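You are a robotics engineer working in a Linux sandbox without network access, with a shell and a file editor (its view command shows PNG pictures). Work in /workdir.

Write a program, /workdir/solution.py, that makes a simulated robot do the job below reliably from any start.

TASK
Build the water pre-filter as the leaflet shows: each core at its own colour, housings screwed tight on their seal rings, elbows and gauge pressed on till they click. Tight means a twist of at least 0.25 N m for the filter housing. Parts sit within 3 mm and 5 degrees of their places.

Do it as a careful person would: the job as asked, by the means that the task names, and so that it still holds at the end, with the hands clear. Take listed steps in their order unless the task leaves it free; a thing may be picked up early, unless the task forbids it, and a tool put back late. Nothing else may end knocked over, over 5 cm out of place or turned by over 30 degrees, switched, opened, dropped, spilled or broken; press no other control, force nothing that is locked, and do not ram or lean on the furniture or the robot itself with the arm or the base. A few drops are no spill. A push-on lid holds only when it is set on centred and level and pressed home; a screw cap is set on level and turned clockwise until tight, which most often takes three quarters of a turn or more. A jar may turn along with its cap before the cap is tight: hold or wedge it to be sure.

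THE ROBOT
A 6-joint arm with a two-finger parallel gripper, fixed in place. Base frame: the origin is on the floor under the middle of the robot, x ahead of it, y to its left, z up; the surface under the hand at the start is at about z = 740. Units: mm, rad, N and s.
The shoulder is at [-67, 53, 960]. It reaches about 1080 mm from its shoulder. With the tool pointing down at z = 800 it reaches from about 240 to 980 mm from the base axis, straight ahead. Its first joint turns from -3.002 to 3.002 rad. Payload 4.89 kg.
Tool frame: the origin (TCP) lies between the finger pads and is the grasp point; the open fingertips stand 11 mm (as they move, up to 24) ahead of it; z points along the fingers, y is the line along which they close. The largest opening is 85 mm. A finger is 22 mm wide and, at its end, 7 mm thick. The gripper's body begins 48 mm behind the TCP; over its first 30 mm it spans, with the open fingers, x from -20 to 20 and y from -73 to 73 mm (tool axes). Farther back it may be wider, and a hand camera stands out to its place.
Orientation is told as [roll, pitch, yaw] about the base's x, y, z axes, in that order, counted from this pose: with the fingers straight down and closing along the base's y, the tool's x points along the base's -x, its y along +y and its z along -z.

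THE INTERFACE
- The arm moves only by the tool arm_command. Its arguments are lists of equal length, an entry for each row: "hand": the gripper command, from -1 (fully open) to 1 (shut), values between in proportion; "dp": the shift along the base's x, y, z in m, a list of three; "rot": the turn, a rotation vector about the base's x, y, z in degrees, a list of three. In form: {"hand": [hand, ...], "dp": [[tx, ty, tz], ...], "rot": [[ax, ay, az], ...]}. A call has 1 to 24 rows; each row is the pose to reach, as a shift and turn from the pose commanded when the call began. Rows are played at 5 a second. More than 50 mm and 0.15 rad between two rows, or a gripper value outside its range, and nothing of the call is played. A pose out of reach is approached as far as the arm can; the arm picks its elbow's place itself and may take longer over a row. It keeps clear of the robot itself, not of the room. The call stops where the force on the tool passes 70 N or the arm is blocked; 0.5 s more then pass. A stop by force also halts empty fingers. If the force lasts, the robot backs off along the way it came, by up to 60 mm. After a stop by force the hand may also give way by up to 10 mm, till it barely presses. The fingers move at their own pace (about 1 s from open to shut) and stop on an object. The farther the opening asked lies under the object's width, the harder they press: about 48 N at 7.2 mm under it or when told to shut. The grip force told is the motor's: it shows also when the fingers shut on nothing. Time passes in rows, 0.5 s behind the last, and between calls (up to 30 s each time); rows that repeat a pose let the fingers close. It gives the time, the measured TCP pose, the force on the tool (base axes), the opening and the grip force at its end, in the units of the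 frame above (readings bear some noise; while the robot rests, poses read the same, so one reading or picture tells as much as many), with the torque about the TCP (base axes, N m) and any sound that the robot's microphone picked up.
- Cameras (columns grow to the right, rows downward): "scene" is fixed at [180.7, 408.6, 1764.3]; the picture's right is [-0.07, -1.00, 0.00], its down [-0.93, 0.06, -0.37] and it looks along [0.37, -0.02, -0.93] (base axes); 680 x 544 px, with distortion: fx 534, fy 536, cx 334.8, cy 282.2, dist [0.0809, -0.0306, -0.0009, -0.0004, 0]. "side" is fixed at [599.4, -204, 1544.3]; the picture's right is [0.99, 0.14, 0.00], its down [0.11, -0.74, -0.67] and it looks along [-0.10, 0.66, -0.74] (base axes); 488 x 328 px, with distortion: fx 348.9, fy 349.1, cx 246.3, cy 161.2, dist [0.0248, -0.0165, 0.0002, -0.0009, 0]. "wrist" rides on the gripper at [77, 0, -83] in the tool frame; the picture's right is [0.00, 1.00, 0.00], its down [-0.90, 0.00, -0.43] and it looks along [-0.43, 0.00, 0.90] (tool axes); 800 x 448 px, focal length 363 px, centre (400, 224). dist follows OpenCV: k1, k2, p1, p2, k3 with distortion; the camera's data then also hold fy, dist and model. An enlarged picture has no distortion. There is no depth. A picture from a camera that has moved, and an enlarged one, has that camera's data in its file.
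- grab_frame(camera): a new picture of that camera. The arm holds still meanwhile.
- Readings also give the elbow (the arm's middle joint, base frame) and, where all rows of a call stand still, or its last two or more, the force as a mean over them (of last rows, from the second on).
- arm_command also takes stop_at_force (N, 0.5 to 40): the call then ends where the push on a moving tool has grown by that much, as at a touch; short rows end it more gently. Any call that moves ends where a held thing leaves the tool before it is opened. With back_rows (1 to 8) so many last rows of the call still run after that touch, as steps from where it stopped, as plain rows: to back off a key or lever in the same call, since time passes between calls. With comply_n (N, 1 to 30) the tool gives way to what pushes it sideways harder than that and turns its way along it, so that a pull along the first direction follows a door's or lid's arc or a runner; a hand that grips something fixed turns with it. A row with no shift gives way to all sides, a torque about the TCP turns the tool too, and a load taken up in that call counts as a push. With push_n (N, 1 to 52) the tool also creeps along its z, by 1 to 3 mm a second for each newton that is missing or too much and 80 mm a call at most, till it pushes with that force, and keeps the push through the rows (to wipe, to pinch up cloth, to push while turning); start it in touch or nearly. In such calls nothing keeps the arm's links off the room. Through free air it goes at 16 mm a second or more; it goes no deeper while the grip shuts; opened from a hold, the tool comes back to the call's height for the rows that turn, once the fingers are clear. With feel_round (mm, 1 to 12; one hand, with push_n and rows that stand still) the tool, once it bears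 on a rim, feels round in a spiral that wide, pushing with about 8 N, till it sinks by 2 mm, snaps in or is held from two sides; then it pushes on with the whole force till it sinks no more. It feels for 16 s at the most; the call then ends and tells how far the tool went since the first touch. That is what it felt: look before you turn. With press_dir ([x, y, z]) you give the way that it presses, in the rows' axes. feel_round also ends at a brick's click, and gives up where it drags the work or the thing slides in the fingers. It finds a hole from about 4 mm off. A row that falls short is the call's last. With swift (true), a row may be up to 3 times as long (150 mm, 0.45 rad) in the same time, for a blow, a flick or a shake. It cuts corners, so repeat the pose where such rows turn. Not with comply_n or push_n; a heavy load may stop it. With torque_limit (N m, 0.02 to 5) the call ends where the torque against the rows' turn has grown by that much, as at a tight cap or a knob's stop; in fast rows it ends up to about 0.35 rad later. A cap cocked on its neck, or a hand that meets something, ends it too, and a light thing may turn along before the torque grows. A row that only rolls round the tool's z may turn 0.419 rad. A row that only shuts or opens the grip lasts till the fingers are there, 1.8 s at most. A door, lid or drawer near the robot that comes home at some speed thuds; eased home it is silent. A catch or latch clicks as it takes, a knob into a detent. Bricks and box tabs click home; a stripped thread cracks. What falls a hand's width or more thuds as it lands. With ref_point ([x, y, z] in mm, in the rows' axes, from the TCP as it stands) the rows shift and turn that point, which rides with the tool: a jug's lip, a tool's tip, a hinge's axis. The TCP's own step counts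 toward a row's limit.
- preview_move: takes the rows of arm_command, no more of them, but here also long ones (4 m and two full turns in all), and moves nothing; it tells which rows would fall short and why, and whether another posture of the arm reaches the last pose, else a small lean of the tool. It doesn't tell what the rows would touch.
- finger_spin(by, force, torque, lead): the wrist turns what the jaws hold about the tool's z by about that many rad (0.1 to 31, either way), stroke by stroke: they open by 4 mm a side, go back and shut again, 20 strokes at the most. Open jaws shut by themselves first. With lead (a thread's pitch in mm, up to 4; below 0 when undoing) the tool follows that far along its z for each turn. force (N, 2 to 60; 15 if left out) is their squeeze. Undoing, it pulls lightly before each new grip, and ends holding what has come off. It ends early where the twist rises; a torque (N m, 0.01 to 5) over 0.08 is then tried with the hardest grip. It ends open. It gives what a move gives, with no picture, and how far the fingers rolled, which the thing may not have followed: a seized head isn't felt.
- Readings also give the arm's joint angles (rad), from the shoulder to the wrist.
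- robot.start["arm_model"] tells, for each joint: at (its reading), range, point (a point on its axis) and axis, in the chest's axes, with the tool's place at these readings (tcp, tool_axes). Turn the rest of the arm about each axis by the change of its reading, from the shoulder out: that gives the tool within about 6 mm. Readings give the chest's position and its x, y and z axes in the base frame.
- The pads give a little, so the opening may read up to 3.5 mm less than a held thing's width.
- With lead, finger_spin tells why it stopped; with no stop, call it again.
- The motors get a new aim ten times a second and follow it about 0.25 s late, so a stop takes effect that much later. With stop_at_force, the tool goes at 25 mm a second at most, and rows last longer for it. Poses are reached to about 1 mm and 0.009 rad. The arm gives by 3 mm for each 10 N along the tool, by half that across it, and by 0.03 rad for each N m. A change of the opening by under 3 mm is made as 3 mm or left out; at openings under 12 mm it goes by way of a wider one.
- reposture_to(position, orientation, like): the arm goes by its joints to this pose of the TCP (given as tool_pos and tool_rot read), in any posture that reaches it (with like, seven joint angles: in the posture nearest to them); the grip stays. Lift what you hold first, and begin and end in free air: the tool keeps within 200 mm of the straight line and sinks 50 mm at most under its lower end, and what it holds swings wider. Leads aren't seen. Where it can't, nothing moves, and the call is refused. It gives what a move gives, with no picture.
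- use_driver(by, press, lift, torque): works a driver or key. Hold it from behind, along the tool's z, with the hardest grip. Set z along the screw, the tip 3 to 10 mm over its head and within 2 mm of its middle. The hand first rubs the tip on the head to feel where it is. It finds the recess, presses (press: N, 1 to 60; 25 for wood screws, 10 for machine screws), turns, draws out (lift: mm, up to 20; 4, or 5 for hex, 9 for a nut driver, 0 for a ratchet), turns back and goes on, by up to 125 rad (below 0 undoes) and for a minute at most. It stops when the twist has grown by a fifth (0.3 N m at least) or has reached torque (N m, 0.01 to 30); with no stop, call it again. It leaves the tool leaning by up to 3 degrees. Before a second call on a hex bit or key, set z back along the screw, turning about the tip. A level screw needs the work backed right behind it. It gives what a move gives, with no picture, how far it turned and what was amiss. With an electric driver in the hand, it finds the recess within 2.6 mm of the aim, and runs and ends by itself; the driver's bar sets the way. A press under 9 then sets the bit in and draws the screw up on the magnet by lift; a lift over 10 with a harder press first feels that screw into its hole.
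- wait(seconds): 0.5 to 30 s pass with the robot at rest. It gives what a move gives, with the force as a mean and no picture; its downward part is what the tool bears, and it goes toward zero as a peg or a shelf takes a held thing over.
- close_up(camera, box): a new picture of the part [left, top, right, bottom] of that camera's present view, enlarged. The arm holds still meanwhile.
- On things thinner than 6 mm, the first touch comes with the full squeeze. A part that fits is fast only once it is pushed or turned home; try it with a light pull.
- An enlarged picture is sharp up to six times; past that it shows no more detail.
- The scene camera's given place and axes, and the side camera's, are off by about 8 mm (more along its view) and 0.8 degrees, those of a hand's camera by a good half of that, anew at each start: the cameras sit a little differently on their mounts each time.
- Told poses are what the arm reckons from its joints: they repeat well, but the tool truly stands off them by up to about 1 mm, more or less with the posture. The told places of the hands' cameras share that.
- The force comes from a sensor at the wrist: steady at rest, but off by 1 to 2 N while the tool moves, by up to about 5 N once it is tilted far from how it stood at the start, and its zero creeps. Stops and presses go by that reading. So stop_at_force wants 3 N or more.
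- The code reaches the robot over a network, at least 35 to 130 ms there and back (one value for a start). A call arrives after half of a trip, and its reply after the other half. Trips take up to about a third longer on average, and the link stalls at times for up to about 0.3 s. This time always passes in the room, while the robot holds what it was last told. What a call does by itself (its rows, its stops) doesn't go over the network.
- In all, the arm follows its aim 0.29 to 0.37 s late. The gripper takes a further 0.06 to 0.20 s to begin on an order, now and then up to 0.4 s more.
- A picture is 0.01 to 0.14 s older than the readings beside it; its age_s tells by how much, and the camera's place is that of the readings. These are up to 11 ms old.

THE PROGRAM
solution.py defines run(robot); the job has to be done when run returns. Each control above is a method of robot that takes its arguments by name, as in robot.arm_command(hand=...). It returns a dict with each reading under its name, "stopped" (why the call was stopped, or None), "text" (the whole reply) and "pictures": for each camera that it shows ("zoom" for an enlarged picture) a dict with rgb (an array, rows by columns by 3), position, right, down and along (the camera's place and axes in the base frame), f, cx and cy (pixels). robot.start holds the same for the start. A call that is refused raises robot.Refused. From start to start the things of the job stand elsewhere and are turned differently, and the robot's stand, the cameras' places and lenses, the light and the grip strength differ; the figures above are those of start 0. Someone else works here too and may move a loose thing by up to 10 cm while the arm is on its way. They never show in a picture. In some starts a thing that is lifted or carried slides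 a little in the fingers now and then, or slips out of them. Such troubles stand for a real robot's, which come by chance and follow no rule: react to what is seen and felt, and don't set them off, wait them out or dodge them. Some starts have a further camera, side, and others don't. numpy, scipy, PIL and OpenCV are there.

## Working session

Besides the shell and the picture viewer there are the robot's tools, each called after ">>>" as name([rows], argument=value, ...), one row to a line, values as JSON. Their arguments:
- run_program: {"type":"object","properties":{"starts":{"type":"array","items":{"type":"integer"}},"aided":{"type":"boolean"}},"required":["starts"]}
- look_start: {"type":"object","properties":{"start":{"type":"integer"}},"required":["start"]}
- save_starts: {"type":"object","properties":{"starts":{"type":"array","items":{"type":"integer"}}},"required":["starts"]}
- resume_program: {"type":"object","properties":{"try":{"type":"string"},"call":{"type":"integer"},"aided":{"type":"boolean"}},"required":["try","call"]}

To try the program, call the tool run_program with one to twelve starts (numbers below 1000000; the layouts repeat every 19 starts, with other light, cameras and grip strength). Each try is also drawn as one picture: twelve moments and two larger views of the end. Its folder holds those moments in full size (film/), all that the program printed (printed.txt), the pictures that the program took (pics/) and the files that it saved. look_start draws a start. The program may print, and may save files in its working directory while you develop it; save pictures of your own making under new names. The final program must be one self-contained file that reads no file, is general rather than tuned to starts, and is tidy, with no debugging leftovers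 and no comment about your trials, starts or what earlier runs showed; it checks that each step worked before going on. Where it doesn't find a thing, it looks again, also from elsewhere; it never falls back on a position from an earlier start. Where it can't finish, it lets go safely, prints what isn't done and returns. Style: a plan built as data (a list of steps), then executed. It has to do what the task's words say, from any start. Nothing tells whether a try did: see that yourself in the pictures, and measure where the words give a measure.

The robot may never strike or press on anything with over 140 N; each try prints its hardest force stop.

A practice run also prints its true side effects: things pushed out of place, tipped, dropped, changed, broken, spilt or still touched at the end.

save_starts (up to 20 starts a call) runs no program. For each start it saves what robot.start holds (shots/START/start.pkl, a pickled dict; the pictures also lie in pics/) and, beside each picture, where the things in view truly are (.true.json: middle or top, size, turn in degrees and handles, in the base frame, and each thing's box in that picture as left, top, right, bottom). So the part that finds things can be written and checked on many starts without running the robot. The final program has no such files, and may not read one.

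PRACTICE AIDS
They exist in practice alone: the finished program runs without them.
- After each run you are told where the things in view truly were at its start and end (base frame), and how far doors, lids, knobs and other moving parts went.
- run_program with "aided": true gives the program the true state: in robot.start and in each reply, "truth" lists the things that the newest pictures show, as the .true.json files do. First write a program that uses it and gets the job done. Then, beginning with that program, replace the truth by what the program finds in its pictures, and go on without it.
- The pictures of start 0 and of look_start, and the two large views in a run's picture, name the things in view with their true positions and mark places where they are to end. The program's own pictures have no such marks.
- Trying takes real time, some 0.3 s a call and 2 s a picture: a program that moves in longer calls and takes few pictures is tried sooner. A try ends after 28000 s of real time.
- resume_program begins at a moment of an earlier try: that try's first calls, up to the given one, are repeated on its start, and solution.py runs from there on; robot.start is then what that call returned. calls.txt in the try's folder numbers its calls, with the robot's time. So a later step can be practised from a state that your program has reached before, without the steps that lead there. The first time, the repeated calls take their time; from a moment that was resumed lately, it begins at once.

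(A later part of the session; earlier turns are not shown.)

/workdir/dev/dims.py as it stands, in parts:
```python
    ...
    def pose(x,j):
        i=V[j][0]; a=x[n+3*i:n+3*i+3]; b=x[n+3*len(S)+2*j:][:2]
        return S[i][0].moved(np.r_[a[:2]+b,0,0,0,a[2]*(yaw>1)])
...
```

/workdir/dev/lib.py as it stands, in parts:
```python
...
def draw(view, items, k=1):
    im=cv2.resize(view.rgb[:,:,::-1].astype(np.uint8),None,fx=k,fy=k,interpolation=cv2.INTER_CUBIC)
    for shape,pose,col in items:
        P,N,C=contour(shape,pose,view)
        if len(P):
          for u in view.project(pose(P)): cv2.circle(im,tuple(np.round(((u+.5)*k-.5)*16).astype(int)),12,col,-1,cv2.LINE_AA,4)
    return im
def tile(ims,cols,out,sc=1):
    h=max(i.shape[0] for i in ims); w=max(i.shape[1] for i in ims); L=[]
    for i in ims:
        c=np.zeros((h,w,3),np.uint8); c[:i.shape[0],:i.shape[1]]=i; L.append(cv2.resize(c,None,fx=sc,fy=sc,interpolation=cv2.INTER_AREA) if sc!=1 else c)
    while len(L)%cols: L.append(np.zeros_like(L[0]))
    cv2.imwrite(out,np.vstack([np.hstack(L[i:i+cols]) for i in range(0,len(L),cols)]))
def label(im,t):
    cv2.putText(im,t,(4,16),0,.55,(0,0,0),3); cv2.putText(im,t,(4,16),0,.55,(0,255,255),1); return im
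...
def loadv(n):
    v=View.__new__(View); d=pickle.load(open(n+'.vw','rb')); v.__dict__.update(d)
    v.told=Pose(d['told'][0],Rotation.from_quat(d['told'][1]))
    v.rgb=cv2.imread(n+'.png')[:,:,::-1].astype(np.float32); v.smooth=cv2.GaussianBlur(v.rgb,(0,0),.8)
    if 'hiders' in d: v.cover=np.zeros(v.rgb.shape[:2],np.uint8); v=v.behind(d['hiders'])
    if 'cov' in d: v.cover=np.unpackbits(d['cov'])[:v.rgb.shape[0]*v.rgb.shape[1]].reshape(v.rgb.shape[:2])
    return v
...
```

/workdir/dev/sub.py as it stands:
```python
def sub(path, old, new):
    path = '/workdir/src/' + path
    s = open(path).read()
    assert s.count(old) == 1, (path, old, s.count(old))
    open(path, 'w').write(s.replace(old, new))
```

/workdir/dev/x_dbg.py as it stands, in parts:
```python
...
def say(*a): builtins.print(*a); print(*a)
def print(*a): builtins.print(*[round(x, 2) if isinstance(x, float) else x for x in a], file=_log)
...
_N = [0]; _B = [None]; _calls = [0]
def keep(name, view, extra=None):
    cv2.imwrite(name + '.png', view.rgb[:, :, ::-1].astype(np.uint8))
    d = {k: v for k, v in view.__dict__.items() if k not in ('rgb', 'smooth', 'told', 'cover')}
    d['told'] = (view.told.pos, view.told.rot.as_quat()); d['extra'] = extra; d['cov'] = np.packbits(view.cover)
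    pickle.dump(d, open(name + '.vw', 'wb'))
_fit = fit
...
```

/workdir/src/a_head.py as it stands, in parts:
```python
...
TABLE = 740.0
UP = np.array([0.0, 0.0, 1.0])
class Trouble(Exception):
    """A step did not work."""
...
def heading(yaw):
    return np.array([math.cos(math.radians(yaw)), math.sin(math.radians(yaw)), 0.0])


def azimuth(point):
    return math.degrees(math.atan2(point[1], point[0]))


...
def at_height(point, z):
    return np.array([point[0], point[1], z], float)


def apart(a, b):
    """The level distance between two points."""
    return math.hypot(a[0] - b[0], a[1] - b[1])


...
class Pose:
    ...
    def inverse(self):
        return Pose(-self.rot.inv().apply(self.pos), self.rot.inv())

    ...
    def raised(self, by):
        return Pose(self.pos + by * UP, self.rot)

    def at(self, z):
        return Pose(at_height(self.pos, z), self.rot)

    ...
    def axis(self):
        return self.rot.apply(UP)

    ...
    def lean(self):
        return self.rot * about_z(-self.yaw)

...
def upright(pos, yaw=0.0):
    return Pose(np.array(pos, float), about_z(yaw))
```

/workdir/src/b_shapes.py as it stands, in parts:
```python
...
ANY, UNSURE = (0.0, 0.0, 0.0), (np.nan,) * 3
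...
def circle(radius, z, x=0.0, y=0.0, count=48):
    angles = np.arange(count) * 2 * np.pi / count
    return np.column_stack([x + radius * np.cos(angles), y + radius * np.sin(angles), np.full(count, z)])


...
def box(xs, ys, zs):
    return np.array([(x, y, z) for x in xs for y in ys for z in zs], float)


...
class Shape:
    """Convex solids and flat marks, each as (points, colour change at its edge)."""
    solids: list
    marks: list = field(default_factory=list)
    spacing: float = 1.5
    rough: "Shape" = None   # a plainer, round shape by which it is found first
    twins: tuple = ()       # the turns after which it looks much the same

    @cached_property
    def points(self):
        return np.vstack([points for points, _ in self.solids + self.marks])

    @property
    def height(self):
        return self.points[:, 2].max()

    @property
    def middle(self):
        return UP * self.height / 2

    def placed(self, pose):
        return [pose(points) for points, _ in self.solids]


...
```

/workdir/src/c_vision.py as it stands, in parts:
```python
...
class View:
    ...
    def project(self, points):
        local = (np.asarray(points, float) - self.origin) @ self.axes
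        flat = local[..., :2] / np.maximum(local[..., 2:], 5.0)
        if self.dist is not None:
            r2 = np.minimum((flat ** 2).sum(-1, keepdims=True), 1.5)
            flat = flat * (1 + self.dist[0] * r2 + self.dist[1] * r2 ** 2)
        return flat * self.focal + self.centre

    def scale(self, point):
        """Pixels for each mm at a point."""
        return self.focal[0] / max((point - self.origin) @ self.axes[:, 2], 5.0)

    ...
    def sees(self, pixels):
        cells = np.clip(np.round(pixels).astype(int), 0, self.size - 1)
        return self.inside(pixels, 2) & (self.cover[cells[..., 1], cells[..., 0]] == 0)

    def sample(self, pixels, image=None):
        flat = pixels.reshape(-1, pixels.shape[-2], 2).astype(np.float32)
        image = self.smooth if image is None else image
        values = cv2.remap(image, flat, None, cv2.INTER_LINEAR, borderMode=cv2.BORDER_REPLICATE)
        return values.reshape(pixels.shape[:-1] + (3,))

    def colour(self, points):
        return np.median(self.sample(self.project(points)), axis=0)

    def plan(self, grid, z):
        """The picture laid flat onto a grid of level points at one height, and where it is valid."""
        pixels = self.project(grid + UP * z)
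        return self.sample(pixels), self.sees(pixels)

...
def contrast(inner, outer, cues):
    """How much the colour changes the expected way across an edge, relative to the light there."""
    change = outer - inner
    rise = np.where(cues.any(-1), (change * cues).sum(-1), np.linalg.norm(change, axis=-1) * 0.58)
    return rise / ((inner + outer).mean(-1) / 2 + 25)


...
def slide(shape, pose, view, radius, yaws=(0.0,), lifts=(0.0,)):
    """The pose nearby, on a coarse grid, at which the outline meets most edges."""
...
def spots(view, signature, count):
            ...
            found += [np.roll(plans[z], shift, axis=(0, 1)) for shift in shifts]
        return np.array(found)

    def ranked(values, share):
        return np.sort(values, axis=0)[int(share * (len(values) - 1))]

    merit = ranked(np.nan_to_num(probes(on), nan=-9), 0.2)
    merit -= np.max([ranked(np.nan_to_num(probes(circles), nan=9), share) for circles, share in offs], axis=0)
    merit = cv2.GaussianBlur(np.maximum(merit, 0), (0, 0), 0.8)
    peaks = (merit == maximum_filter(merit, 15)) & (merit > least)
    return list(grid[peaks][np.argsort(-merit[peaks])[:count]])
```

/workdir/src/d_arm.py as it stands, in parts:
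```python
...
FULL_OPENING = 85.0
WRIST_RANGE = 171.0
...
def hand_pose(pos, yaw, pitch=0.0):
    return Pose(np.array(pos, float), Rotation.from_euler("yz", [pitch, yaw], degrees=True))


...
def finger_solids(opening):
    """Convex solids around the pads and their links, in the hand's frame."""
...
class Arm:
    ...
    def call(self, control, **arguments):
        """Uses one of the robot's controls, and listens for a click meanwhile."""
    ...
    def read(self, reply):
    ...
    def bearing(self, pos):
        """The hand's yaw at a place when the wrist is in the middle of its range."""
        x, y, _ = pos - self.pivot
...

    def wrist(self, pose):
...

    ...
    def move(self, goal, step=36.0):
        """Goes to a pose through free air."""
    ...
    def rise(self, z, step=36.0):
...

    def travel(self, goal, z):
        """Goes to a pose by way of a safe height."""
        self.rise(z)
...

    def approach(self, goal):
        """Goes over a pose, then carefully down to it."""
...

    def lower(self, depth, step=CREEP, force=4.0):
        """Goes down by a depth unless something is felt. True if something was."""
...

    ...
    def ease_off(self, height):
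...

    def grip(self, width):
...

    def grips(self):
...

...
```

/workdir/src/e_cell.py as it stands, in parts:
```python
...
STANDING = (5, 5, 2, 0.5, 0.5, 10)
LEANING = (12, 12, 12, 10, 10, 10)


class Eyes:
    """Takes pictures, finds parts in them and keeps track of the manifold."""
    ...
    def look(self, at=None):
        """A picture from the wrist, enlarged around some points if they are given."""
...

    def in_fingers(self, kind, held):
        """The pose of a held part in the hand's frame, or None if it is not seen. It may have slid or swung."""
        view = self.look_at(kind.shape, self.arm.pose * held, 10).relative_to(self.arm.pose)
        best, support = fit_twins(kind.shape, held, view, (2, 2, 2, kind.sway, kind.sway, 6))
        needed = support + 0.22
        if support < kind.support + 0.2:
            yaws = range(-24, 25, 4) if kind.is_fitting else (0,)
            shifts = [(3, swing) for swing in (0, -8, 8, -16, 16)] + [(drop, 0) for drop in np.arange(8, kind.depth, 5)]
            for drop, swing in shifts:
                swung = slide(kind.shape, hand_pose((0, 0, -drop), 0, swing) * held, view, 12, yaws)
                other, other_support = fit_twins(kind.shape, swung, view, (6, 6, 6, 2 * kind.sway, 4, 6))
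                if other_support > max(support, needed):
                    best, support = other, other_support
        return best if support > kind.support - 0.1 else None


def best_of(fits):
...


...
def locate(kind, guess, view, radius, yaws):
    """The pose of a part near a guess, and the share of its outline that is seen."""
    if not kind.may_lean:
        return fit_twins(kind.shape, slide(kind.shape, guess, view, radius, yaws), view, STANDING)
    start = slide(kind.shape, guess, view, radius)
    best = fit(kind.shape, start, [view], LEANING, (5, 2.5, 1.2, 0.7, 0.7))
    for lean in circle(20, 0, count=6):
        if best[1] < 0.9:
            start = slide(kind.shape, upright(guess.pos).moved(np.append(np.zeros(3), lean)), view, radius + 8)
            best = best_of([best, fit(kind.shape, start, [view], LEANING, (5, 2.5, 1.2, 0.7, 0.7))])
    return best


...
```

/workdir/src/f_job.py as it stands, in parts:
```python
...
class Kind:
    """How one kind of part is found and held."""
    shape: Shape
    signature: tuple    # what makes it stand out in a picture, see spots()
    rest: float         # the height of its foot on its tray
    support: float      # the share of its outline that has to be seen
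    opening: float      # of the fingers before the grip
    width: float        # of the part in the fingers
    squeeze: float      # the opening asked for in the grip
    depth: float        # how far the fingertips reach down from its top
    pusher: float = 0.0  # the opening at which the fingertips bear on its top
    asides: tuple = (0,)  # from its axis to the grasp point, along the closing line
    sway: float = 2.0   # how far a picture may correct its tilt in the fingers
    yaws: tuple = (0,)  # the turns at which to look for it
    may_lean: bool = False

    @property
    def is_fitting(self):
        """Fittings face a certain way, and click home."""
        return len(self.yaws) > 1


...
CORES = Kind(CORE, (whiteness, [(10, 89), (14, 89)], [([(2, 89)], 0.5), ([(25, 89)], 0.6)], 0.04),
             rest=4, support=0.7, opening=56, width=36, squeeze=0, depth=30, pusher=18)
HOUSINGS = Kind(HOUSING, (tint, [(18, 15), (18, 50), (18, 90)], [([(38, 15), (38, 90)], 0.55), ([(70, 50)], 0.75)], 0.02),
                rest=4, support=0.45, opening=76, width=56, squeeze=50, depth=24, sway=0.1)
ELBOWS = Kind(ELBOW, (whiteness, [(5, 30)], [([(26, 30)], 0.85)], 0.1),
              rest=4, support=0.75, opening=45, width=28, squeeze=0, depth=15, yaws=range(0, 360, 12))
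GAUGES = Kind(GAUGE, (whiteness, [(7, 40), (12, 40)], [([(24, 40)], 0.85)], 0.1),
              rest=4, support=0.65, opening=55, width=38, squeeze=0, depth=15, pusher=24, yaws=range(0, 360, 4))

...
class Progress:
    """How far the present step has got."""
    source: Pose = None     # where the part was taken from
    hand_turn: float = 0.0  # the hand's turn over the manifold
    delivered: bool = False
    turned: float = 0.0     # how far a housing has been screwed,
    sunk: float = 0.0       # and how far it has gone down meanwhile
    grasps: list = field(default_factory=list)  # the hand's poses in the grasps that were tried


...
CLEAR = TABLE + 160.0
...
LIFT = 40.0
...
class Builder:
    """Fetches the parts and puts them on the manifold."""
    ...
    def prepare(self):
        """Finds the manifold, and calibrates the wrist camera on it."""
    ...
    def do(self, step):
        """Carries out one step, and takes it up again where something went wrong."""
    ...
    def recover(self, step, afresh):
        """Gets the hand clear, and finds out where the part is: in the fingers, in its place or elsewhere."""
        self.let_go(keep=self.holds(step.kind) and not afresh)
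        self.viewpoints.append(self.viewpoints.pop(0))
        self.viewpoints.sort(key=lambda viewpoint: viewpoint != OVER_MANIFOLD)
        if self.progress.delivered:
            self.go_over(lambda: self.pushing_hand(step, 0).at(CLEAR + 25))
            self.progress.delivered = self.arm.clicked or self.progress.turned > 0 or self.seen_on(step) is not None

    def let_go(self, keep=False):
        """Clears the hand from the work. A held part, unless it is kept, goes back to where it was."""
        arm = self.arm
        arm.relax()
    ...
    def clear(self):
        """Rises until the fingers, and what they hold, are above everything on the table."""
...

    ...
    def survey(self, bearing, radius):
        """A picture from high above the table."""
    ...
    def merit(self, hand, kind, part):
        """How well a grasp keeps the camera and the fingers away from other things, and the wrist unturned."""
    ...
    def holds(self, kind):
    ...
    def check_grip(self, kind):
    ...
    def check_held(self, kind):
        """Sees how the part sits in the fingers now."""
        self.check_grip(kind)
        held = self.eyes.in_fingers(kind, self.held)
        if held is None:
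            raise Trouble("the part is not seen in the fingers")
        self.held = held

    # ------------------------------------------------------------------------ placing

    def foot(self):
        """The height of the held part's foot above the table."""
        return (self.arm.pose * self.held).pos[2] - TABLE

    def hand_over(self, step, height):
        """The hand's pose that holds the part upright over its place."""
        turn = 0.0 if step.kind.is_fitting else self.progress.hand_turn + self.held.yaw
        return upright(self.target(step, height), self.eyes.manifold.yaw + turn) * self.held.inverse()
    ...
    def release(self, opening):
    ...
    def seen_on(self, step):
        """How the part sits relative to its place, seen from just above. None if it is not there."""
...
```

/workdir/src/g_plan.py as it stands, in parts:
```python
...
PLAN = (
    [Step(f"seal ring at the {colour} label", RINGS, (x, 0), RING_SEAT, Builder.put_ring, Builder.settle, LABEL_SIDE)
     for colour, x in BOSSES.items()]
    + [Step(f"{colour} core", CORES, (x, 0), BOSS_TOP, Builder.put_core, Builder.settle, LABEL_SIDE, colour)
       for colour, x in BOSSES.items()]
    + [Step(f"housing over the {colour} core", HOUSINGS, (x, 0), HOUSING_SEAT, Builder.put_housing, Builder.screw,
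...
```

```bash
cd /workdir; cat dev/sub.py; python - <<'EOF'
exec(open('/workdir/dev/sub.py').read())
sub('b_shapes.py', '''    def placed(self, pose):''', '''    @cached_property
    def bare(self):
        """The solids alone, as they are seen from any side."""
        return Shape([(points, np.nan_to_num(cue)) for points, cue in self.solids], spacing=max(self.spacing, 1.0))

    def lying(self, tilt, roll):
        """The pose of the shape when it has fallen over, with its middle above the origin."""
        rot = Rotation.from_euler("zy", [roll, tilt], degrees=True)
        return Pose(-at_height(rot.apply(self.middle), rot.apply(self.points)[:, 2].min()), rot)

    def placed(self, pose):''')
sub('c_vision.py', '''    merit = cv2.GaussianBlur(np.maximum(merit, 0), (0, 0), 0.8)
    peaks = (merit == maximum_filter(merit, 15)) & (merit > least)
    return list(grid[peaks][np.argsort(-merit[peaks])[:count]])
''', '''    return summits(grid, cv2.GaussianBlur(np.maximum(merit, 0), (0, 0), 0.8), least)[:count]


def changes(before, after, size):
    """The places where something of about a size has come or gone between two pictures, the plainest first."""
    step = 3.0
    grid = after.grid(step)
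    (old, _), (new, valid) = (view.plan(grid, TABLE + 15) for view in (before, after))
    change = np.clip(contrast(old, new, np.array(ANY)) - 0.04, 0, 0.15) * valid
    return summits(grid, cv2.GaussianBlur(change, (0, 0), size / 4 / step), 0.02)


def summits(grid, merit, least):
    """The points of a grid at which a merit peaks, the highest first."""
    peaks = (merit == maximum_filter(merit, 15)) & (merit > least)
    return list(grid[peaks][np.argsort(-merit[peaks])])
''')
sub('e_cell.py', '''    def in_fingers(self, kind, held):''', '''    def recognise_lying(self, kind, spot):
        """The pose of a part of a kind that lies on its side near a spot, else None."""
        shape, radius = kind.shape.bare, 12 + kind.shape.height / 3
        view = self.look(at_height(spot, TABLE) + circle(radius + 0.7 * shape.height, 0))
        guesses = [upright(at_height(spot, TABLE + 2), yaw) * shape.lying(*fall)
                   for fall in kind.falls for yaw in range(0, 360, 15)]
        part, support = best_of(fit(shape, slide(shape, guess, view, radius), [view], LEANING, WIDE) for guess in guesses)
        return part if support > kind.support else None

    def in_fingers(self, kind, held):''')
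sub('e_cell.py', '''LEANING = (12, 12, 12, 10, 10, 10)
''', '''LEANING = (12, 12, 12, 10, 10, 10)
# How far from its outline edges are looked for, round by round, when a part may lean.
WIDE = (5, 2.5, 1.2, 0.7, 0.7)
''')
s=open('src/e_cell.py').read().replace('LEANING, (5, 2.5, 1.2, 0.7, 0.7))','LEANING, WIDE)'); open('src/e_cell.py','w').write(s)
sub('f_job.py', '''    may_lean: bool = False

''', '''    may_lean: bool = False
    falls: tuple = ()   # the tilts and rolls in which it lies when it has fallen over,
    hold: tuple = ()    # and the point by which it is taken then

''')
sub('f_job.py', 'depth=30, pusher=18)', 'depth=30, pusher=18,\n             falls=((90, 0),), hold=(0, 0, 62))')
sub('f_job.py', 'depth=24, sway=0.1)', 'depth=24, sway=0.1,\n                falls=((90, 0),), hold=(0, 0, 72))')
sub('f_job.py', 'yaws=range(0, 360, 12))', 'yaws=range(0, 360, 12),\n              falls=((90, 0), (90, 180)), hold=(0, 5, 25))')
sub('f_job.py', 'yaws=range(0, 360, 4))', 'yaws=range(0, 360, 4),\n              falls=((70, 0), (95, 0)), hold=(0, 0, 28))')
sub('f_job.py', '''    delivered: bool = False
''', '''    lost: bool = False      # the part has left the fingers and may have fallen over
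    bare_spot: np.ndarray = None    # where it is stood up again
    delivered: bool = False
''')
sub('f_job.py', '''        self.let_go(keep=self.holds(step.kind) and not afresh)
''', '''        self.progress.lost |= self.held is not None and not self.arm.grips()
        self.let_go(keep=self.holds(step.kind) and self.progress.bare_spot is None and not afresh)
''')
sub('f_job.py', '''self.seen_on(step) is not None

    def let_go''', '''self.seen_on(step) is not None
        elif self.progress.lost and step.kind.falls:
            self.retrieve(step)

    def let_go''')
sub('f_job.py', '''    # ------------------------------------------------------------------------ placing
''', '''    # ------------------------------------------------------------------------ parts that have fallen over

    def retrieve(self, step):
        """Looks where the table has changed since the lost part was found, and stands the part up if it lies there."""
        kind, progress = step.kind, self.progress
        self.arm.width = FULL_OPENING
        self.arm.travel(self.overview.told * self.eyes.camera.inverse(), CLEAR + 25)
        leads = changes(self.overview, self.eyes.look(), kind.shape.height)[:4]
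        for lead in leads if progress.bare_spot is None else [progress.bare_spot] + leads:
            part = self.look_down(kind, lead)
            if part is not None:
                spot = progress.bare_spot = self.barest_spot()
                self.shift(kind, part, spot, 0, 0)
                part = self.look_down(kind, spot)
                if part is None:
                    raise Trouble("the part does not lie where it was laid")
                self.shift(kind, part, spot, -30, part.tilt)
                middle = self.eyes.manifold.pos
                self.viewpoints.insert(0, (azimuth(spot) - azimuth(middle), apart(spot, (0, 0)) - apart(middle, (0, 0))))
                break
        progress.lost, progress.bare_spot = False, None

    def look_down(self, kind, spot):
        """The pose of a part that lies near a spot, seen from right above; None if there is none."""
        self.arm.width = FULL_OPENING
        self.arm.travel(hand_pose(at_height(spot, CLEAR + 25), azimuth(spot)), CLEAR + 25)
        return self.eyes.recognise_lying(kind, spot)

    def barest_spot(self):
        """A place near the robot where the table is bare, with room to its left for the leaning hand."""
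        def clutter(spot):
            pixels = view.project(upright(spot, self.arm.bearing(spot))(room))
            return np.where(view.sees(pixels), contrast(table, view.sample(pixels), np.array(ANY)), 0.3).mean()

        ahead = azimuth(self.eyes.manifold.pos)
        view = self.survey(ahead, 460)
        table = view.colour(self.eyes.manifold(circle(170, 0)))
        room = box(range(-80, 81, 10), range(-80, 241, 10), [0])
        return min((at_height(radius * heading(ahead + turn), TABLE)
                    for radius in range(400, 601, 20) for turn in range(-40, 31, 4)), key=clutter)

    def shift(self, kind, part, spot, pitch, upending):
        """Takes a lying part across its axis, with the hand pitched, and sets it on a spot, pitched on by an angle."""
        arm, lowest = self.arm, part(kind.shape.points)[:, 2].min()
        hands = [hand_pose(part(kind.hold), azimuth(part.axis) + turn, pitch) for turn in ([180] if upending else [180, 0])]
        hand = max(hands, key=lambda hand: self.merit(hand, kind, part) - 999 * (abs(arm.wrist(hand)) > WRIST_RANGE - 15))
        short = max(lowest + 2 - hand(np.vstack(finger_solids(kind.width)))[:, 2].min(), 0)
        hand = Pose(hand.pos + short * (hand.axis + UP) / (hand.axis[2] + 1), hand.rot)
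        arm.width = kind.opening
        arm.travel(hand.at(CLEAR + 25), CLEAR + 25)
        arm.approach(hand.raised(6))
        if arm.lower(6):
            arm.ease_off(2.0)
        arm.grip(kind.squeeze)
        self.progress.source, self.held = part, arm.pose.inverse() * part
        arm.rise(arm.aim.pos[2] + LIFT, 8)
        self.check_grip(kind)
        hand = hand_pose(spot, arm.bearing(spot) + 90, pitch + upending)
        hand = hand.raised(TABLE - (hand * self.held)(kind.shape.points)[:, 2].min())
        arm.travel(hand.at(CLEAR + 80), CLEAR + 80)
        arm.approach(hand.raised(10))
        if not arm.lower(20):
            raise Trouble("the part does not come down on the table")
        arm.ease_off(1.0)
        self.release(kind.opening)
        arm.rise(arm.aim.pos[2] + LIFT, 8)
        self.clear()

    # ------------------------------------------------------------------------ placing
''')
EOF
cat > dev/x_drop2.py <<'EOF'

def xrun(robot):
    b = Builder(robot); _B[0] = b; b.prepare(); arm = b.arm
    rng = np.random.default_rng(int(abs(b.eyes.manifold.pos[0] * 100)))
    carry, armed = Builder.carry, [0]
    def dropping(self, s):
        if armed[0]:
            armed[0] = 0
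            goal = self.hand_over(s, CLEAR - TABLE); share = rng.uniform(0, .25)
            arm.move(hand_pose(arm.aim.pos + share * (goal.pos - arm.aim.pos) - UP * rng.uniform(0, 40), arm.aim.yaw, rng.uniform(-14, -4)))
            arm.grip(85); robot.wait(seconds=1); arm.grip(s.kind.squeeze); print('DROPPED', arm.pose.pos, 'call', _calls[0])
            self.check_grip(s.kind)
        carry(self, s)
    Builder.carry = dropping
    for i in DROPS:
        s = PLAN[i]; armed[0] = 1
        if s.kind is HOUSINGS: s = replace(s, finish=lambda self, s: None)
        try: b.do(s); say('Done:', s.name)
        except Trouble as t: say('FAILED', s.name, t); b.let_go()
DROPS = (3, 4, 6, 9, 10, 11)
ATTEMPTS = 4
VIEWPOINTS = VIEWPOINTS[:5]
_chg = changes
def changes(a, b, size):
    r = _chg(a, b, size); _N[0] += 1; keep(f'c{_N[0]:03d}_a', a); keep(f'c{_N[0]:03d}_b', b, (r, size, _B[0].arm.robot.last)); print('  changes', _N[0], np.array(r)[:6, :2].round().tolist() if r else None)
    for t in _B[0].arm.robot.last or []:
        if t.get('tilt', 0) > 20: print('  true', t['name'], t['centre'], t['tilt'])
    return r
_rcl = Eyes.recognise_lying
def _rcl2(self, kind, spot):
    global fit
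    f, res, t0 = fit, [], time.process_time()
    def quiet(shape, pose, views, *a): r = _fit(shape, pose, views, *a); res.append((*r, views[0])); return r
    fit = quiet
    try: p = _rcl(self, kind, spot)
    finally: fit = f
    P, s, v = best_of(res); _N[0] += 1; nm = [n for n, x in globals().items() if x is kind.shape and n.isupper()][0]
    keep(f'l{_N[0]:03d}_{nm}', v, (spot, P.pos, P.rot.as_quat(), s, self.arm.robot.last))
    print(f'  lying l{_N[0]:03d}_{nm} sup {s:.2f}', P(kind.shape.middle), f'az {azimuth(P.axis):.0f} tilt {P.tilt:.0f} {time.process_time() - t0:.0f}s', p is not None)
    return p
Eyes.recognise_lying = _rcl2
_bs = Builder.barest_spot
def _bs2(self):
    sv, got = self.survey, []
    self.survey = lambda *a: (got.append(sv(*a)), got[-1])[1]
    try: r = _bs(self)
    finally: del self.survey
    _N[0] += 1; keep(f'b{_N[0]:03d}', got[0], (r, self.eyes.manifold.pos, self.eyes.manifold.yaw)); print('  bare', _N[0], r); return r
Builder.barest_spot = _bs2
EOF
dev/build.sh dev/x_dbg.py dev/x_drop2.py; python -c "import solution"; rm -f log.txt
```

```text
def sub(path, old, new):
    path = '/workdir/src/' + path
    s = open(path).read()
    assert s.count(old) == 1, (path, old, s.count(old))
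    open(path, 'w').write(s.replace(old, new))
```

>>> run_program(starts=[0,1,2,4], aided=true)

```text
start 0: the program ran to its end; ended at 1663 s after 744 calls; force stops 0; side effects: none; picture: runs/043_start0/film.png
truly, at the start (base frame, mm): filter manifold middle [556.0, 403.0, 774.0], turned 65.0 degrees; seal ring middle [196.0, 662.0, 754.0], turned -31.0 degrees; white filter core middle [258.0, 764.0, 786.0], turned -31.0 degrees; seal ring middle [260.0, 623.0, 754.0], turned -31.0 degrees; orange filter core middle [322.0, 726.0, 786.0], turned -31.0 degrees; seal ring middle [324.0, 584.0, 754.0], turned -31.0 degrees; black filter core middle [386.0, 687.0, 786.0], turned -31.0 degrees; filter housing middle [714.0, 311.0, 794.0], turned -45.0 degrees; filter housing middle [820.0, 311.0, 794.0], turned -45.0 degrees; filter housing middle [820.0, 205.0, 794.0], turned -45.0 degrees; elbow fitting middle [717.0, 187.0, 761.0], turned -45.0 degrees; elbow fitting middle [760.0, 145.0, 761.0], turned -45.0 degrees; pressure gauge middle [666.0, 242.0, 762.0], turned -45.0 degrees; filter core tray middle [311.0, 708.0, 748.0], turned -31.0 degrees
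truly, at the end (base frame, mm): filter manifold middle [556.0, 403.0, 774.0], turned 65.0 degrees; seal ring middle [196.0, 662.0, 754.0], turned -31.0 degrees; white filter core middle [514.0, 330.0, 832.0], turned 12.0 degrees; seal ring middle [270.0, 620.0, 754.0], turned -10.0 degrees; orange filter core middle [546.0, 407.0, 830.0], turned -25.0 degrees; seal ring middle [324.0, 584.0, 754.0], turned -31.0 degrees; black filter core middle [453.0, 658.0, 766.0], turned 100.0 degrees; filter housing middle [516.0, 325.0, 836.0], turned -70.0 degrees; filter housing middle [820.0, 312.0, 794.0], turned -47.0 degrees; filter housing middle [819.0, 209.0, 794.0], turned -46.0 degrees; elbow fitting middle [787.0, 278.0, 753.0], turned -10.0 degrees; elbow fitting middle [481.0, 279.0, 785.0], turned 65.0 degrees; pressure gauge middle [529.0, 263.0, 786.0], turned 64.0 degrees; filter housing tray middle [782.0, 277.0, 748.0], turned -46.0 degrees
Done: white core
Done: orange core
Done: housing over the white core
Done: elbow at IN
FAILED elbow at OUT the hand met something on its way down
Done: pressure gauge

start 1: the program ran to its end; ended at 1091 s after 609 calls; force stops 0; side effects: none; picture: runs/043_start1/film.png
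truly, at the start (base frame, mm): filter manifold middle [542.0, 538.0, 774.0], turned 15.0 degrees; seal ring middle [178.0, 775.0, 754.0], turned -51.0 degrees; white filter core middle [272.0, 850.0, 786.0], turned -51.0 degrees; seal ring middle [225.0, 717.0, 754.0], turned -51.0 degrees; orange filter core middle [319.0, 792.0, 786.0], turned -51.0 degrees; seal ring middle [272.0, 658.0, 754.0], turned -51.0 degrees; black filter core middle [366.0, 733.0, 786.0], turned -51.0 degrees; filter housing middle [714.0, 382.0, 794.0], turned -45.0 degrees; filter housing middle [820.0, 382.0, 794.0], turned -45.0 degrees; filter housing middle [820.0, 276.0, 794.0], turned -45.0 degrees; elbow fitting middle [717.0, 258.0, 761.0], turned -45.0 degrees; elbow fitting middle [760.0, 215.0, 761.0], turned -45.0 degrees; pressure gauge middle [666.0, 313.0, 762.0], turned -45.0 degrees; filter core tray middle [303.0, 779.0, 748.0], turned -51.0 degrees
truly, at the end (base frame, mm): filter manifold middle [542.0, 538.0, 774.0], turned 15.0 degrees; seal ring middle [178.0, 775.0, 754.0], turned -51.0 degrees; white filter core middle [334.0, 824.0, 761.0], turned -111.0 degrees; seal ring middle [226.0, 717.0, 754.0], turned -51.0 degrees; orange filter core middle [539.0, 549.0, 830.0], turned 106.0 degrees; seal ring middle [273.0, 658.0, 754.0], turned -51.0 degrees; black filter core middle [366.0, 733.0, 786.0], turned -51.0 degrees; filter housing middle [714.0, 381.0, 794.0], turned -45.0 degrees; filter housing middle [458.0, 525.0, 838.0], turned -31.0 degrees; filter housing middle [823.0, 279.0, 794.0], turned -45.0 degrees; elbow fitting middle [634.0, 322.0, 753.0], turned 135.0 degrees; elbow fitting middle [399.0, 517.0, 785.0], turned 15.0 degrees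; pressure gauge middle [664.0, 334.0, 762.0], turned -95.0 degrees; pre-filter leaflet middle [700.0, 803.0, 873.0], turned -44.0 degrees; filter housing tray middle [785.0, 346.0, 748.0], turned -45.0 degrees
FAILED white core the hand met something on its way down
Done: orange core
Done: housing over the white core
Done: elbow at IN
FAILED elbow at OUT the part was not found
FAILED pressure gauge the arm did not reach [854. 765. 925.]: it fell short

start 2: the program ran to its end; ended at 1422 s after 716 calls; force stops 0; side effects: none; picture: runs/043_start2/film.png
truly, at the start (base frame, mm): filter manifold middle [513.0, 553.0, 774.0], turned -167.0 degrees; seal ring middle [224.0, 789.0, 754.0], turned -49.0 degrees; white filter core middle [315.0, 867.0, 786.0], turned -49.0 degrees; seal ring middle [273.0, 732.0, 754.0], turned -49.0 degrees; orange filter core middle [364.0, 811.0, 786.0], turned -49.0 degrees; seal ring middle [322.0, 675.0, 754.0], turned -49.0 degrees; black filter core middle [413.0, 754.0, 786.0], turned -49.0 degrees; filter housing middle [756.0, 399.0, 794.0], turned -44.0 degrees; filter housing middle [862.0, 400.0, 794.0], turned -44.0 degrees; filter housing middle [863.0, 294.0, 794.0], turned -44.0 degrees; elbow fitting middle [760.0, 275.0, 761.0], turned -44.0 degrees; elbow fitting middle [803.0, 233.0, 761.0], turned -44.0 degrees; pressure gauge middle [708.0, 329.0, 762.0], turned -44.0 degrees
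truly, at the end (base frame, mm): filter manifold middle [513.0, 553.0, 774.0], turned -167.0 degrees; seal ring middle [224.0, 789.0, 754.0], turned -49.0 degrees; white filter core middle [596.0, 560.0, 830.0], turned -41.0 degrees; seal ring middle [273.0, 732.0, 754.0], turned -49.0 degrees; orange filter core middle [515.0, 543.0, 830.0], turned -148.0 degrees; seal ring middle [323.0, 675.0, 754.0], turned -49.0 degrees; black filter core middle [413.0, 755.0, 786.0], turned -51.0 degrees; filter housing middle [597.0, 558.0, 838.0], turned -88.0 degrees; filter housing middle [861.0, 400.0, 794.0], turned -45.0 degrees; filter housing middle [863.0, 296.0, 794.0], turned -45.0 degrees; elbow fitting middle [656.0, 570.0, 785.0], turned -167.0 degrees; elbow fitting middle [745.0, 291.0, 761.0], turned 115.0 degrees; pressure gauge middle [640.0, 618.0, 786.0], turned -167.0 degrees; pre-filter leaflet middle [777.0, 803.0, 873.0], turned -45.0 degrees; filter housing tray middle [825.0, 365.0, 748.0], turned -45.0 degrees; filter core tray middle [349.0, 798.0, 748.0], turned -49.0 degrees
Done: white core
Done: orange core
Done: housing over the white core
Done: elbow at IN
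FAILED elbow at OUT the part was not found
Done: pressure gauge

start 4: the program ran to its end; ended at 1474 s after 655 calls; force stops 0; side effects: none; picture: runs/043_start4/film.png
truly, at the start (base frame, mm): filter manifold middle [434.0, 587.0, 774.0], turned 25.0 degrees; seal ring middle [118.0, 811.0, 754.0], turned -48.0 degrees; white filter core middle [207.0, 890.0, 786.0], turned -48.0 degrees; seal ring middle [167.0, 755.0, 754.0], turned -48.0 degrees; orange filter core middle [257.0, 834.0, 786.0], turned -48.0 degrees; seal ring middle [217.0, 698.0, 754.0], turned -48.0 degrees; black filter core middle [307.0, 778.0, 786.0], turned -48.0 degrees; filter housing middle [643.0, 453.0, 794.0], turned -45.0 degrees; filter housing middle [750.0, 453.0, 794.0], turned -45.0 degrees; filter housing middle [750.0, 346.0, 794.0], turned -45.0 degrees; elbow fitting middle [647.0, 329.0, 761.0], turned -45.0 degrees; elbow fitting middle [689.0, 286.0, 761.0], turned -45.0 degrees; pressure gauge middle [595.0, 383.0, 762.0], turned -45.0 degrees
truly, at the end (base frame, mm): filter manifold middle [433.0, 585.0, 774.0], turned 25.0 degrees; seal ring middle [126.0, 819.0, 754.0], turned -46.0 degrees; white filter core middle [354.0, 560.0, 830.0], turned -28.0 degrees; seal ring middle [177.0, 765.0, 754.0], turned -46.0 degrees; orange filter core middle [429.0, 595.0, 830.0], turned -29.0 degrees; seal ring middle [229.0, 711.0, 754.0], turned -46.0 degrees; black filter core middle [317.0, 794.0, 786.0], turned -47.0 degrees; filter housing middle [354.0, 560.0, 838.0], turned -50.0 degrees; filter housing middle [752.0, 448.0, 794.0], turned -46.0 degrees; filter housing middle [693.0, 390.0, 794.0], turned -51.0 degrees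; elbow fitting middle [556.0, 660.0, 785.0], turned 26.0 degrees; elbow fitting middle [297.0, 538.0, 786.0], turned 26.0 degrees; pressure gauge middle [323.0, 495.0, 786.0], turned 24.0 degrees; filter core tray middle [250.0, 834.0, 748.0], turned -46.0 degrees; filter housing tray middle [716.0, 413.0, 748.0], turned -46.0 degrees
Done: white core
Done: orange core
Done: housing over the white core
Done: elbow at IN
Done: elbow at OUT
Done: pressure gauge
```

```bash
cd /workdir; cat > dev/dr.sh <<'EOF'
#!/bin/bash
cd /workdir; for d in runs/$1*; do echo "## $d"; grep -E "^==|TROUBLE|  true|  lying|  bare|Traceback|Error" $d/log.txt | sed -e 's/  */ /g; s/!! TROUBLE//; s/^ lying//; s/ t [0-9.]* call/ c/' | grep -v "not in the fingers',) call.*XX" | cut -c1-110; done
EOF
chmod +x dev/dr.sh; dev/dr.sh 043_start0; dev/dr.sh 043_start1
```

```text
## runs/043_start0
== white core c 9
 ('the part is not in the fingers',) call 28
 true white filter core [293.0, 652.0, 766.0] 83
 true seal ring [272.0, 624.0, 764.0] 40
 l021_CORE sup 0.99 [293.4 650.86 766.61] az 56 tilt 98 1s True
 bare 22 [386.18 210.86 740. ]
 l023_CORE sup 0.96 [390.34 192.36 756.88] az 102 tilt 90 1s True
== orange core c 113
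 ('the part is not in the fingers',) call 136
 true white filter core [514.0, 331.0, 857.0] 180
 l041_CORE sup 0.97 [400.23 732.08 760.27] az -0 tilt 90 1s True
 bare 42 [386.29 210.67 740. ]
 l043_CORE sup 0.97 [390.94 190.42 756.93] az -78 tilt 90 1s True
 ('the part is not in the fingers',) call 172
 true white filter core [514.0, 331.0, 857.0] 180
 l045_CORE sup 0.96 [339.08 219.96 757.28] az -75 tilt 89 1s True
 bare 46 [386.29 210.67 740. ]
 l047_CORE sup 0.97 [392.13 189.71 756.99] az -77 tilt 90 1s True
== housing over the white core c 257
 ('the part is not in the fingers',) call 276
 true white filter core [511.0, 333.0, 830.0] 180
 true black filter core [453.0, 658.0, 766.0] 102
 true filter housing [765.0, 380.0, 772.0] 90
 l073_HOUSING sup 0.71 [759.73 375.25 776.41] az 37 tilt 88 1s True
 bare 74 [386.19 210.84 740. ]
 ('the hand met something on its way down',) call 288
 true white filter core [511.0, 333.0, 830.0] 180
 true black filter core [453.0, 658.0, 766.0] 102
 true filter housing [765.0, 380.0, 773.0] 90
 l076_HOUSING sup 0.09 [414.57 226.42 771.41] az 36 tilt 84 1s False
 l077_HOUSING sup 0.45 [741.48 360.73 778.36] az -143 tilt 88 1s False
 l078_HOUSING sup 0.55 [759.38 374.28 778.97] az 37 tilt 87 1s True
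 bare 79 [386.19 210.84 740. ]
 ('the hand met something on its way down',) call 306
 true white filter core [511.0, 333.0, 830.0] 180
 true black filter core [453.0, 658.0, 766.0] 102
 true filter housing [765.0, 380.0, 773.0] 90
 l081_HOUSING sup 0.10 [429.39 251.61 775.91] az 144 tilt 87 1s False
 l082_HOUSING sup 0.45 [743.55 361.98 779.21] az -143 tilt 88 1s True
 bare 83 [386.19 210.84 740. ]
 l084_HOUSING sup 0.87 [374.64 258.47 765.46] az 104 tilt 90 1s True
== elbow at IN c 388
 ('the hand met something on its way down',) call 407
 ('the part is not in the fingers',) call 429
 true white filter core [514.0, 330.0, 832.0] 175
 true black filter core [453.0, 658.0, 766.0] 102
 true elbow fitting [586.0, 186.0, 750.0] 92
 l106_ELBOW sup 0.89 [582.92 183.38 749.29] az -63 tilt 93 2s True
 bare 107 [386.23 210.77 740. ]
 l108_ELBOW sup 0.97 [393.39 202.52 749.79] az 102 tilt 91 2s True
== elbow at OUT c 520
 ('the part is not in the fingers',) call 547
 true white filter core [514.0, 330.0, 832.0] 174
 true black filter core [453.0, 658.0, 766.0] 102
 true elbow fitting [789.0, 276.0, 753.0] 92
 l144_ELBOW sup 0.97 [793.69 277.61 754.53] az 121 tilt 100 2s True
 bare 145 [386.27 210.7 740. ]
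 ('the hand met something on its way down',) call 559
 true white filter core [514.0, 330.0, 832.0] 174
 true black filter core [453.0, 658.0, 766.0] 102
 true elbow fitting [789.0, 276.0, 753.0] 92
 l147_ELBOW sup 0.00 [363.1 187.53 751.8 ] az 0 tilt 90 1s False
 l148_ELBOW sup 0.95 [793.53 277.57 754.55] az 121 tilt 100 2s True
 bare 149 [386.27 210.7 740. ]
 ('the hand met something on its way down',) call 574
 true white filter core [514.0, 330.0, 832.0] 174
 true black filter core [453.0, 658.0, 766.0] 102
 true elbow fitting [789.0, 276.0, 753.0] 92
 l151_ELBOW sup 0.00 [387.93 215.66 751.8 ] az 0 tilt 90 1s False
 l152_ELBOW sup 0.97 [793.88 277.89 754.81] az 123 tilt 94 2s True
 bare 153 [386.27 210.7 740. ]
 ('the hand met something on its way down',) call 589
== pressure gauge c 592
 ('the part is not in the fingers',) call 611
 true white filter core [514.0, 330.0, 832.0] 174
 true black filter core [453.0, 658.0, 766.0] 102
 true elbow fitting [789.0, 276.0, 753.0] 92
 true pressure gauge [662.0, 262.0, 759.0] 67
 l175_GAUGE sup 0.82 [663.76 260.67 755.09] az 41 tilt 67 2s True
 bare 176 [386.27 210.7 740. ]
 l177_GAUGE sup 0.79 [389.5 198.39 748.92] az 88 tilt 98 2s True
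 ('the hand met something on its way down',) call 645
 true white filter core [514.0, 330.0, 832.0] 174
 true black filter core [453.0, 658.0, 766.0] 102
 true elbow fitting [787.0, 278.0, 753.0] 92
 true pressure gauge [387.0, 200.0, 755.0] 67
 l179_GAUGE sup 0.78 [387.66 198.98 754.81] az 97 tilt 69 2s True
 bare 180 [386.27 210.7 740. ]
 l181_GAUGE sup 0.82 [388.16 201.83 754.65] az 103 tilt 69 2s True
## runs/043_start1
== white core c 9
 ('the part is not in the fingers',) call 29
 true white filter core [334.0, 824.0, 761.0] 90
 l012_CORE sup 0.51 [318.15 829.31 764.6 ] az 160 tilt 86 1s False
 l013_CORE sup 0.79 [333.31 824.61 761.03] az -21 tilt 90 1s True
 bare 14 [539.46 213.05 740. ]
 ('the hand met something on its way down',) call 43
 true white filter core [334.0, 824.0, 761.0] 90
 l016_CORE sup 0.00 [539.46 238.93 759.9 ] az 0 tilt 90 0s False
 l017_CORE sup 0.45 [317.91 830.3 761.33] az -21 tilt 93 1s False
 l018_CORE sup 0.79 [333.3 824.49 760.83] az 159 tilt 91 1s True
 bare 19 [539.46 213.05 740. ]
 ('the hand met something on its way down',) call 61
 true white filter core [334.0, 824.0, 761.0] 90
 l021_CORE sup 0.00 [545.21 238.93 759.9 ] az 0 tilt 90 0s False
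 l022_CORE sup 0.49 [318.97 830.28 760.54] az -19 tilt 95 1s False
 l023_CORE sup 0.81 [333.08 824.29 760.85] az -21 tilt 90 1s True
 bare 24 [520.85 205.7 740. ]
 ('the hand met something on its way down',) call 79
== orange core c 82
 ('the part is not in the fingers',) call 102
 true white filter core [334.0, 824.0, 761.0] 90
 true orange filter core [419.0, 799.0, 761.0] 90
 l041_CORE sup 0.97 [418.28 799.43 760.42] az 43 tilt 90 1s True
 bare 42 [539.46 213.05 740. ]
 l043_CORE sup 0.97 [541.99 193.49 756.83] az -81 tilt 90 1s True
== housing over the white core c 184
 ('the part is not in the fingers',) call 203
 true white filter core [334.0, 824.0, 761.0] 90
 true orange filter core [539.0, 549.0, 830.0] 180
 true filter housing [878.0, 360.0, 773.0] 90
 l069_HOUSING sup 0.45 [900.28 389.54 772.88] az -45 tilt 89 1s True
 bare 70 [539.4 213.18 740. ]
 ('the hand met something on its way down',) call 215
 true white filter core [334.0, 824.0, 761.0] 90
 true orange filter core [539.0, 549.0, 830.0] 180
 true filter housing [879.0, 361.0, 772.0] 90
 l072_HOUSING sup 0.00 [565.31 229.37 771. ] az 0 tilt 90 0s False
 l073_HOUSING sup 0.75 [879.18 361.33 768.57] az -27 tilt 91 1s True
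 bare 74 [539.4 213.18 740. ]
 l075_HOUSING sup 0.86 [543.47 190.37 764.86] az 99 tilt 90 1s True
== elbow at IN c 297
 ('the part is not in the fingers',) call 316
 true white filter core [334.0, 824.0, 761.0] 90
 true orange filter core [539.0, 549.0, 830.0] 180
 true elbow fitting [626.0, 325.0, 755.0] 75
 l104_ELBOW sup 0.74 [628.69 321.92 751.56] az -153 tilt 102 2s False
 l105_ELBOW sup 0.26 [704.07 243.08 752.7 ] az -152 tilt 88 2s False
 l106_ELBOW sup 0.26 [576.66 613.48 754.2 ] az 15 tilt 90 1s False
 l107_ELBOW sup 0.52 [676.5 592.96 764.34] az 94 tilt 106 2s False
== elbow at OUT c 369
 ('the part was not found',) call 416
 ('the part was not found',) call 463
 ('the part was not found',) call 510
 ('the part was not found',) call 555
== pressure gauge c 557
 ('the part is not in the fingers',) call 575
 true white filter core [334.0, 824.0, 761.0] 90
 true orange filter core [539.0, 549.0, 830.0] 180
 true elbow fitting [634.0, 322.0, 753.0] 92
 true pressure gauge [664.0, 334.0, 762.0] 90
 l264_GAUGE sup 0.50 [667.27 326.63 759.95] az -174 tilt 94 2s False
 l265_GAUGE sup 0.54 [763.01 645.53 761.11] az 44 tilt 68 2s False
 ('the arm did not reach [948. 781. 925.]: it fell short',) call 585
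 true white filter core [334.0, 824.0, 761.0] 90
 true orange filter core [539.0, 549.0, 830.0] 180
 true elbow fitting [634.0, 322.0, 753.0] 92
 true pressure gauge [664.0, 334.0, 762.0] 90
 l267_GAUGE sup 0.54 [665.14 324.19 765.56] az 179 tilt 98 2s False
 l268_GAUGE sup 0.63 [695.64 756.99 763.99] az -138 tilt 101 2s False
 l269_GAUGE sup 0.57 [789.04 636.3 760.53] az -56 tilt 87 2s False
 l270_GAUGE sup 0.85 [800.04 639.4 757.91] az 46 tilt 64 2s True
 ('the arm did not reach [ 821. 664. 1080.]: it fell short',) call 600
 true white filter core [334.0, 824.0, 761.0] 90
 true orange filter core [539.0, 549.0, 830.0] 180
 true elbow fitting [634.0, 322.0, 753.0] 92
 true pressure gauge [664.0, 334.0, 762.0] 90
 l272_GAUGE sup 0.62 [759.79 687.59 766.54] az 137 tilt 94 2s False
 ('the arm did not reach [854. 765. 925.]: it fell short',) call 607
```

```bash
cd /workdir; grep -B1 "met something" runs/043_start[01]/log.txt | grep "#" | cut -c1-40,110-200; awk '/^== white core/,/^== orange/' runs/043_start0/log.txt | tail -22 | cut -c1-150; cat > dev/lv.py <<'EOF'
exec(open('/workdir/dev/lib.py').read())
ims=[]
for a in sys.argv[1:]:
    s,n=a.split(':'); f=glob.glob(f'runs/{s}/l{int(n):03d}_*.vw')[0][:-3]; v=loadv(f); spot,p,q,sup,T=v.extra
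    sh=globals()[f.split('_')[-1]].bare; P=Pose(p,Rotation.from_quat(q))
    im=draw(v,[(sh,P,(0,255,0))]); c=v.project(P(sh.middle)).astype(int); h=int(v.scale(P.pos)*(35+sh.height*.6))
    im=cv2.copyMakeBorder(im,400,400,400,400,0)[c[1]+400-h:c[1]+400+h,c[0]+400-h:c[0]+400+h]
    ims.append(label(cv2.resize(im,(300,300)),f'{a[-9:]} {sup:.2f}'))
tile(ims,4,'v/a.png')
EOF
python dev/lv.py 043_start0:73 043_start0:78 043_start0:144 043_start0:177 043_start1:13 043_start1:69 043_start1:104 043_start1:264 043_start0:23 043_start0:175 043_start0:179 043_start0:84
```

```text
runs/043_start0/log.txt-  # 288 stopped None [778.0, 388.5, 815.9] F [-0.4, -0.6, 1.7] op 76.0
runs/043_start0/log.txt-  # 306 stopped None [776.8, 387.2, 816.3] F [-0.6, -0.1, 1.7] op 76.0
runs/043_start0/log.txt-  # 407 stopped None [761.5, 143.9, 798.0] F [0.2, -0.3, 0.2] op 45.2
runs/043_start0/log.txt-  # 559 stopped None [785.1, 282.5, 866.8] F [0.2, -0.1, 0.6] op 45.2
runs/043_start0/log.txt-  # 574 stopped None [786.0, 281.6, 866.6] F [0.0, 0.2, 1.1] op 45.2
runs/043_start0/log.txt-  # 589 stopped None [785.0, 282.5, 866.5] F [-0.3, -0.4, 0.8] op 45.2
runs/043_start0/log.txt-  # 645 stopped None [390.4, 209.7, 763.0] F [-0.3, -0.4, 1.7] op 54.7
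runs/043_start1/log.txt-  # 43 stopped ione [351.5, 817.2, 848.0] F [0.2, 0.6, 0.8] op 56.2
runs/043_start1/log.txt-  # 61 stopped ione [315.3, 831.7, 848.1] F [0.2, 0.8, 1.1] op 56.2
runs/043_start1/log.txt-  # 79 stopped ione [351.0, 816.6, 848.1] F [0.8, -0.4, 1.4] op 56.2
runs/043_start1/log.txt-  # 215 stopped None [915.8, 373.5, 818.1] F [0.2, -0.6, 1.4] op 76.4
  release foot 0.33 F [ 0.7 -0.3  0.2]
   f024_CORE fit_twins sup 0.99 [388.89 201.21 741.85] d [ 0.14 -0.29 -2.15] yaw -0.2 tilt 0.1
   f025_CORE fit_twins sup 1.00 [389.12 201.47 739.93] d [ 0.22  0.26 -1.92] yaw -1.0 tilt 0.0
   f026_CORE fit_twins sup 1.00 [389.62 201.76 739.79] d [ 0.07 -0.14 -0.14] yaw -0.1 tilt 0.1
  weight 0.34
   f027_CORE fit_twins sup 0.91 [  0.31  -0.53 -77.75] d [ 0.26 -0.33 -0.44] yaw -11.7 tilt 0.3
  held [  0.31  -0.53 -77.75] [  0.21   0.18 -11.71] op 34.4 46.0
   f028_CORE fit_twins sup 0.98 [  0.35  -0.51 -78.  ] d [ 0.05  0.02 -0.25] yaw -11.2 tilt 0.4
  held [  0.35  -0.51 -78.  ] [  0.16   0.35 -11.17] op 34.4 45.9
   f029_MANIFOLD match_manifold sup 0.93 [547.06 406.49 740.34] d [ 0.27 -0.12  0.34] yaw 65.1 tilt 0.0
   f030_CORE fit_twins sup 0.99 [  0.27  -0.53 -77.95] d [-0.09 -0.01  0.05] yaw -11.0 tilt 0.4
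  held [  0.27  -0.53 -77.95] [  0.13   0.37 -11.04] op 34.4 45.9
   f031_MANIFOLD match_manifold sup 0.95 [546.91 406.46 740.33] d [-0.15 -0.03  0.33] yaw 65.0 tilt 0.0
  # 106 stopped in row 22: the force on the tool changed by as much as was ask heard None [511.7, 330.4, 885.0] F [0.5, 0.2, 1.1] op 34.4
  # 107 stopped in row 12: it sank and bears again, or is held from two sides; heard None [510.8, 332.2, 865.3] F [0.4, 0.7, 1.7] op 34.4
  # 109 stopped in row 12: the force on the tool changed by as much as was ask heard None [510.8, 332.6, 865.1] F [-0.1, 0.3, 0.7] op 34.4
  release foot 47.16 F [-0.1  0.3  0.7]
   f032_MANIFOLD match_manifold sup 0.93 [546.96 406.32 740.33] d [ 0.05 -0.14  0.33] yaw 65.0 tilt 0.0
   f033_CORE seen_on sup 1.00 [512.07 331.75 787.48] d [-0.27 -0.24 -0.52] yaw 64.1 tilt 0.3
  on (array([-0.33,  0.14, -0.52]), 0.3, -0.9) click False
Done: white core
== orange core t 255.8 call 113
```

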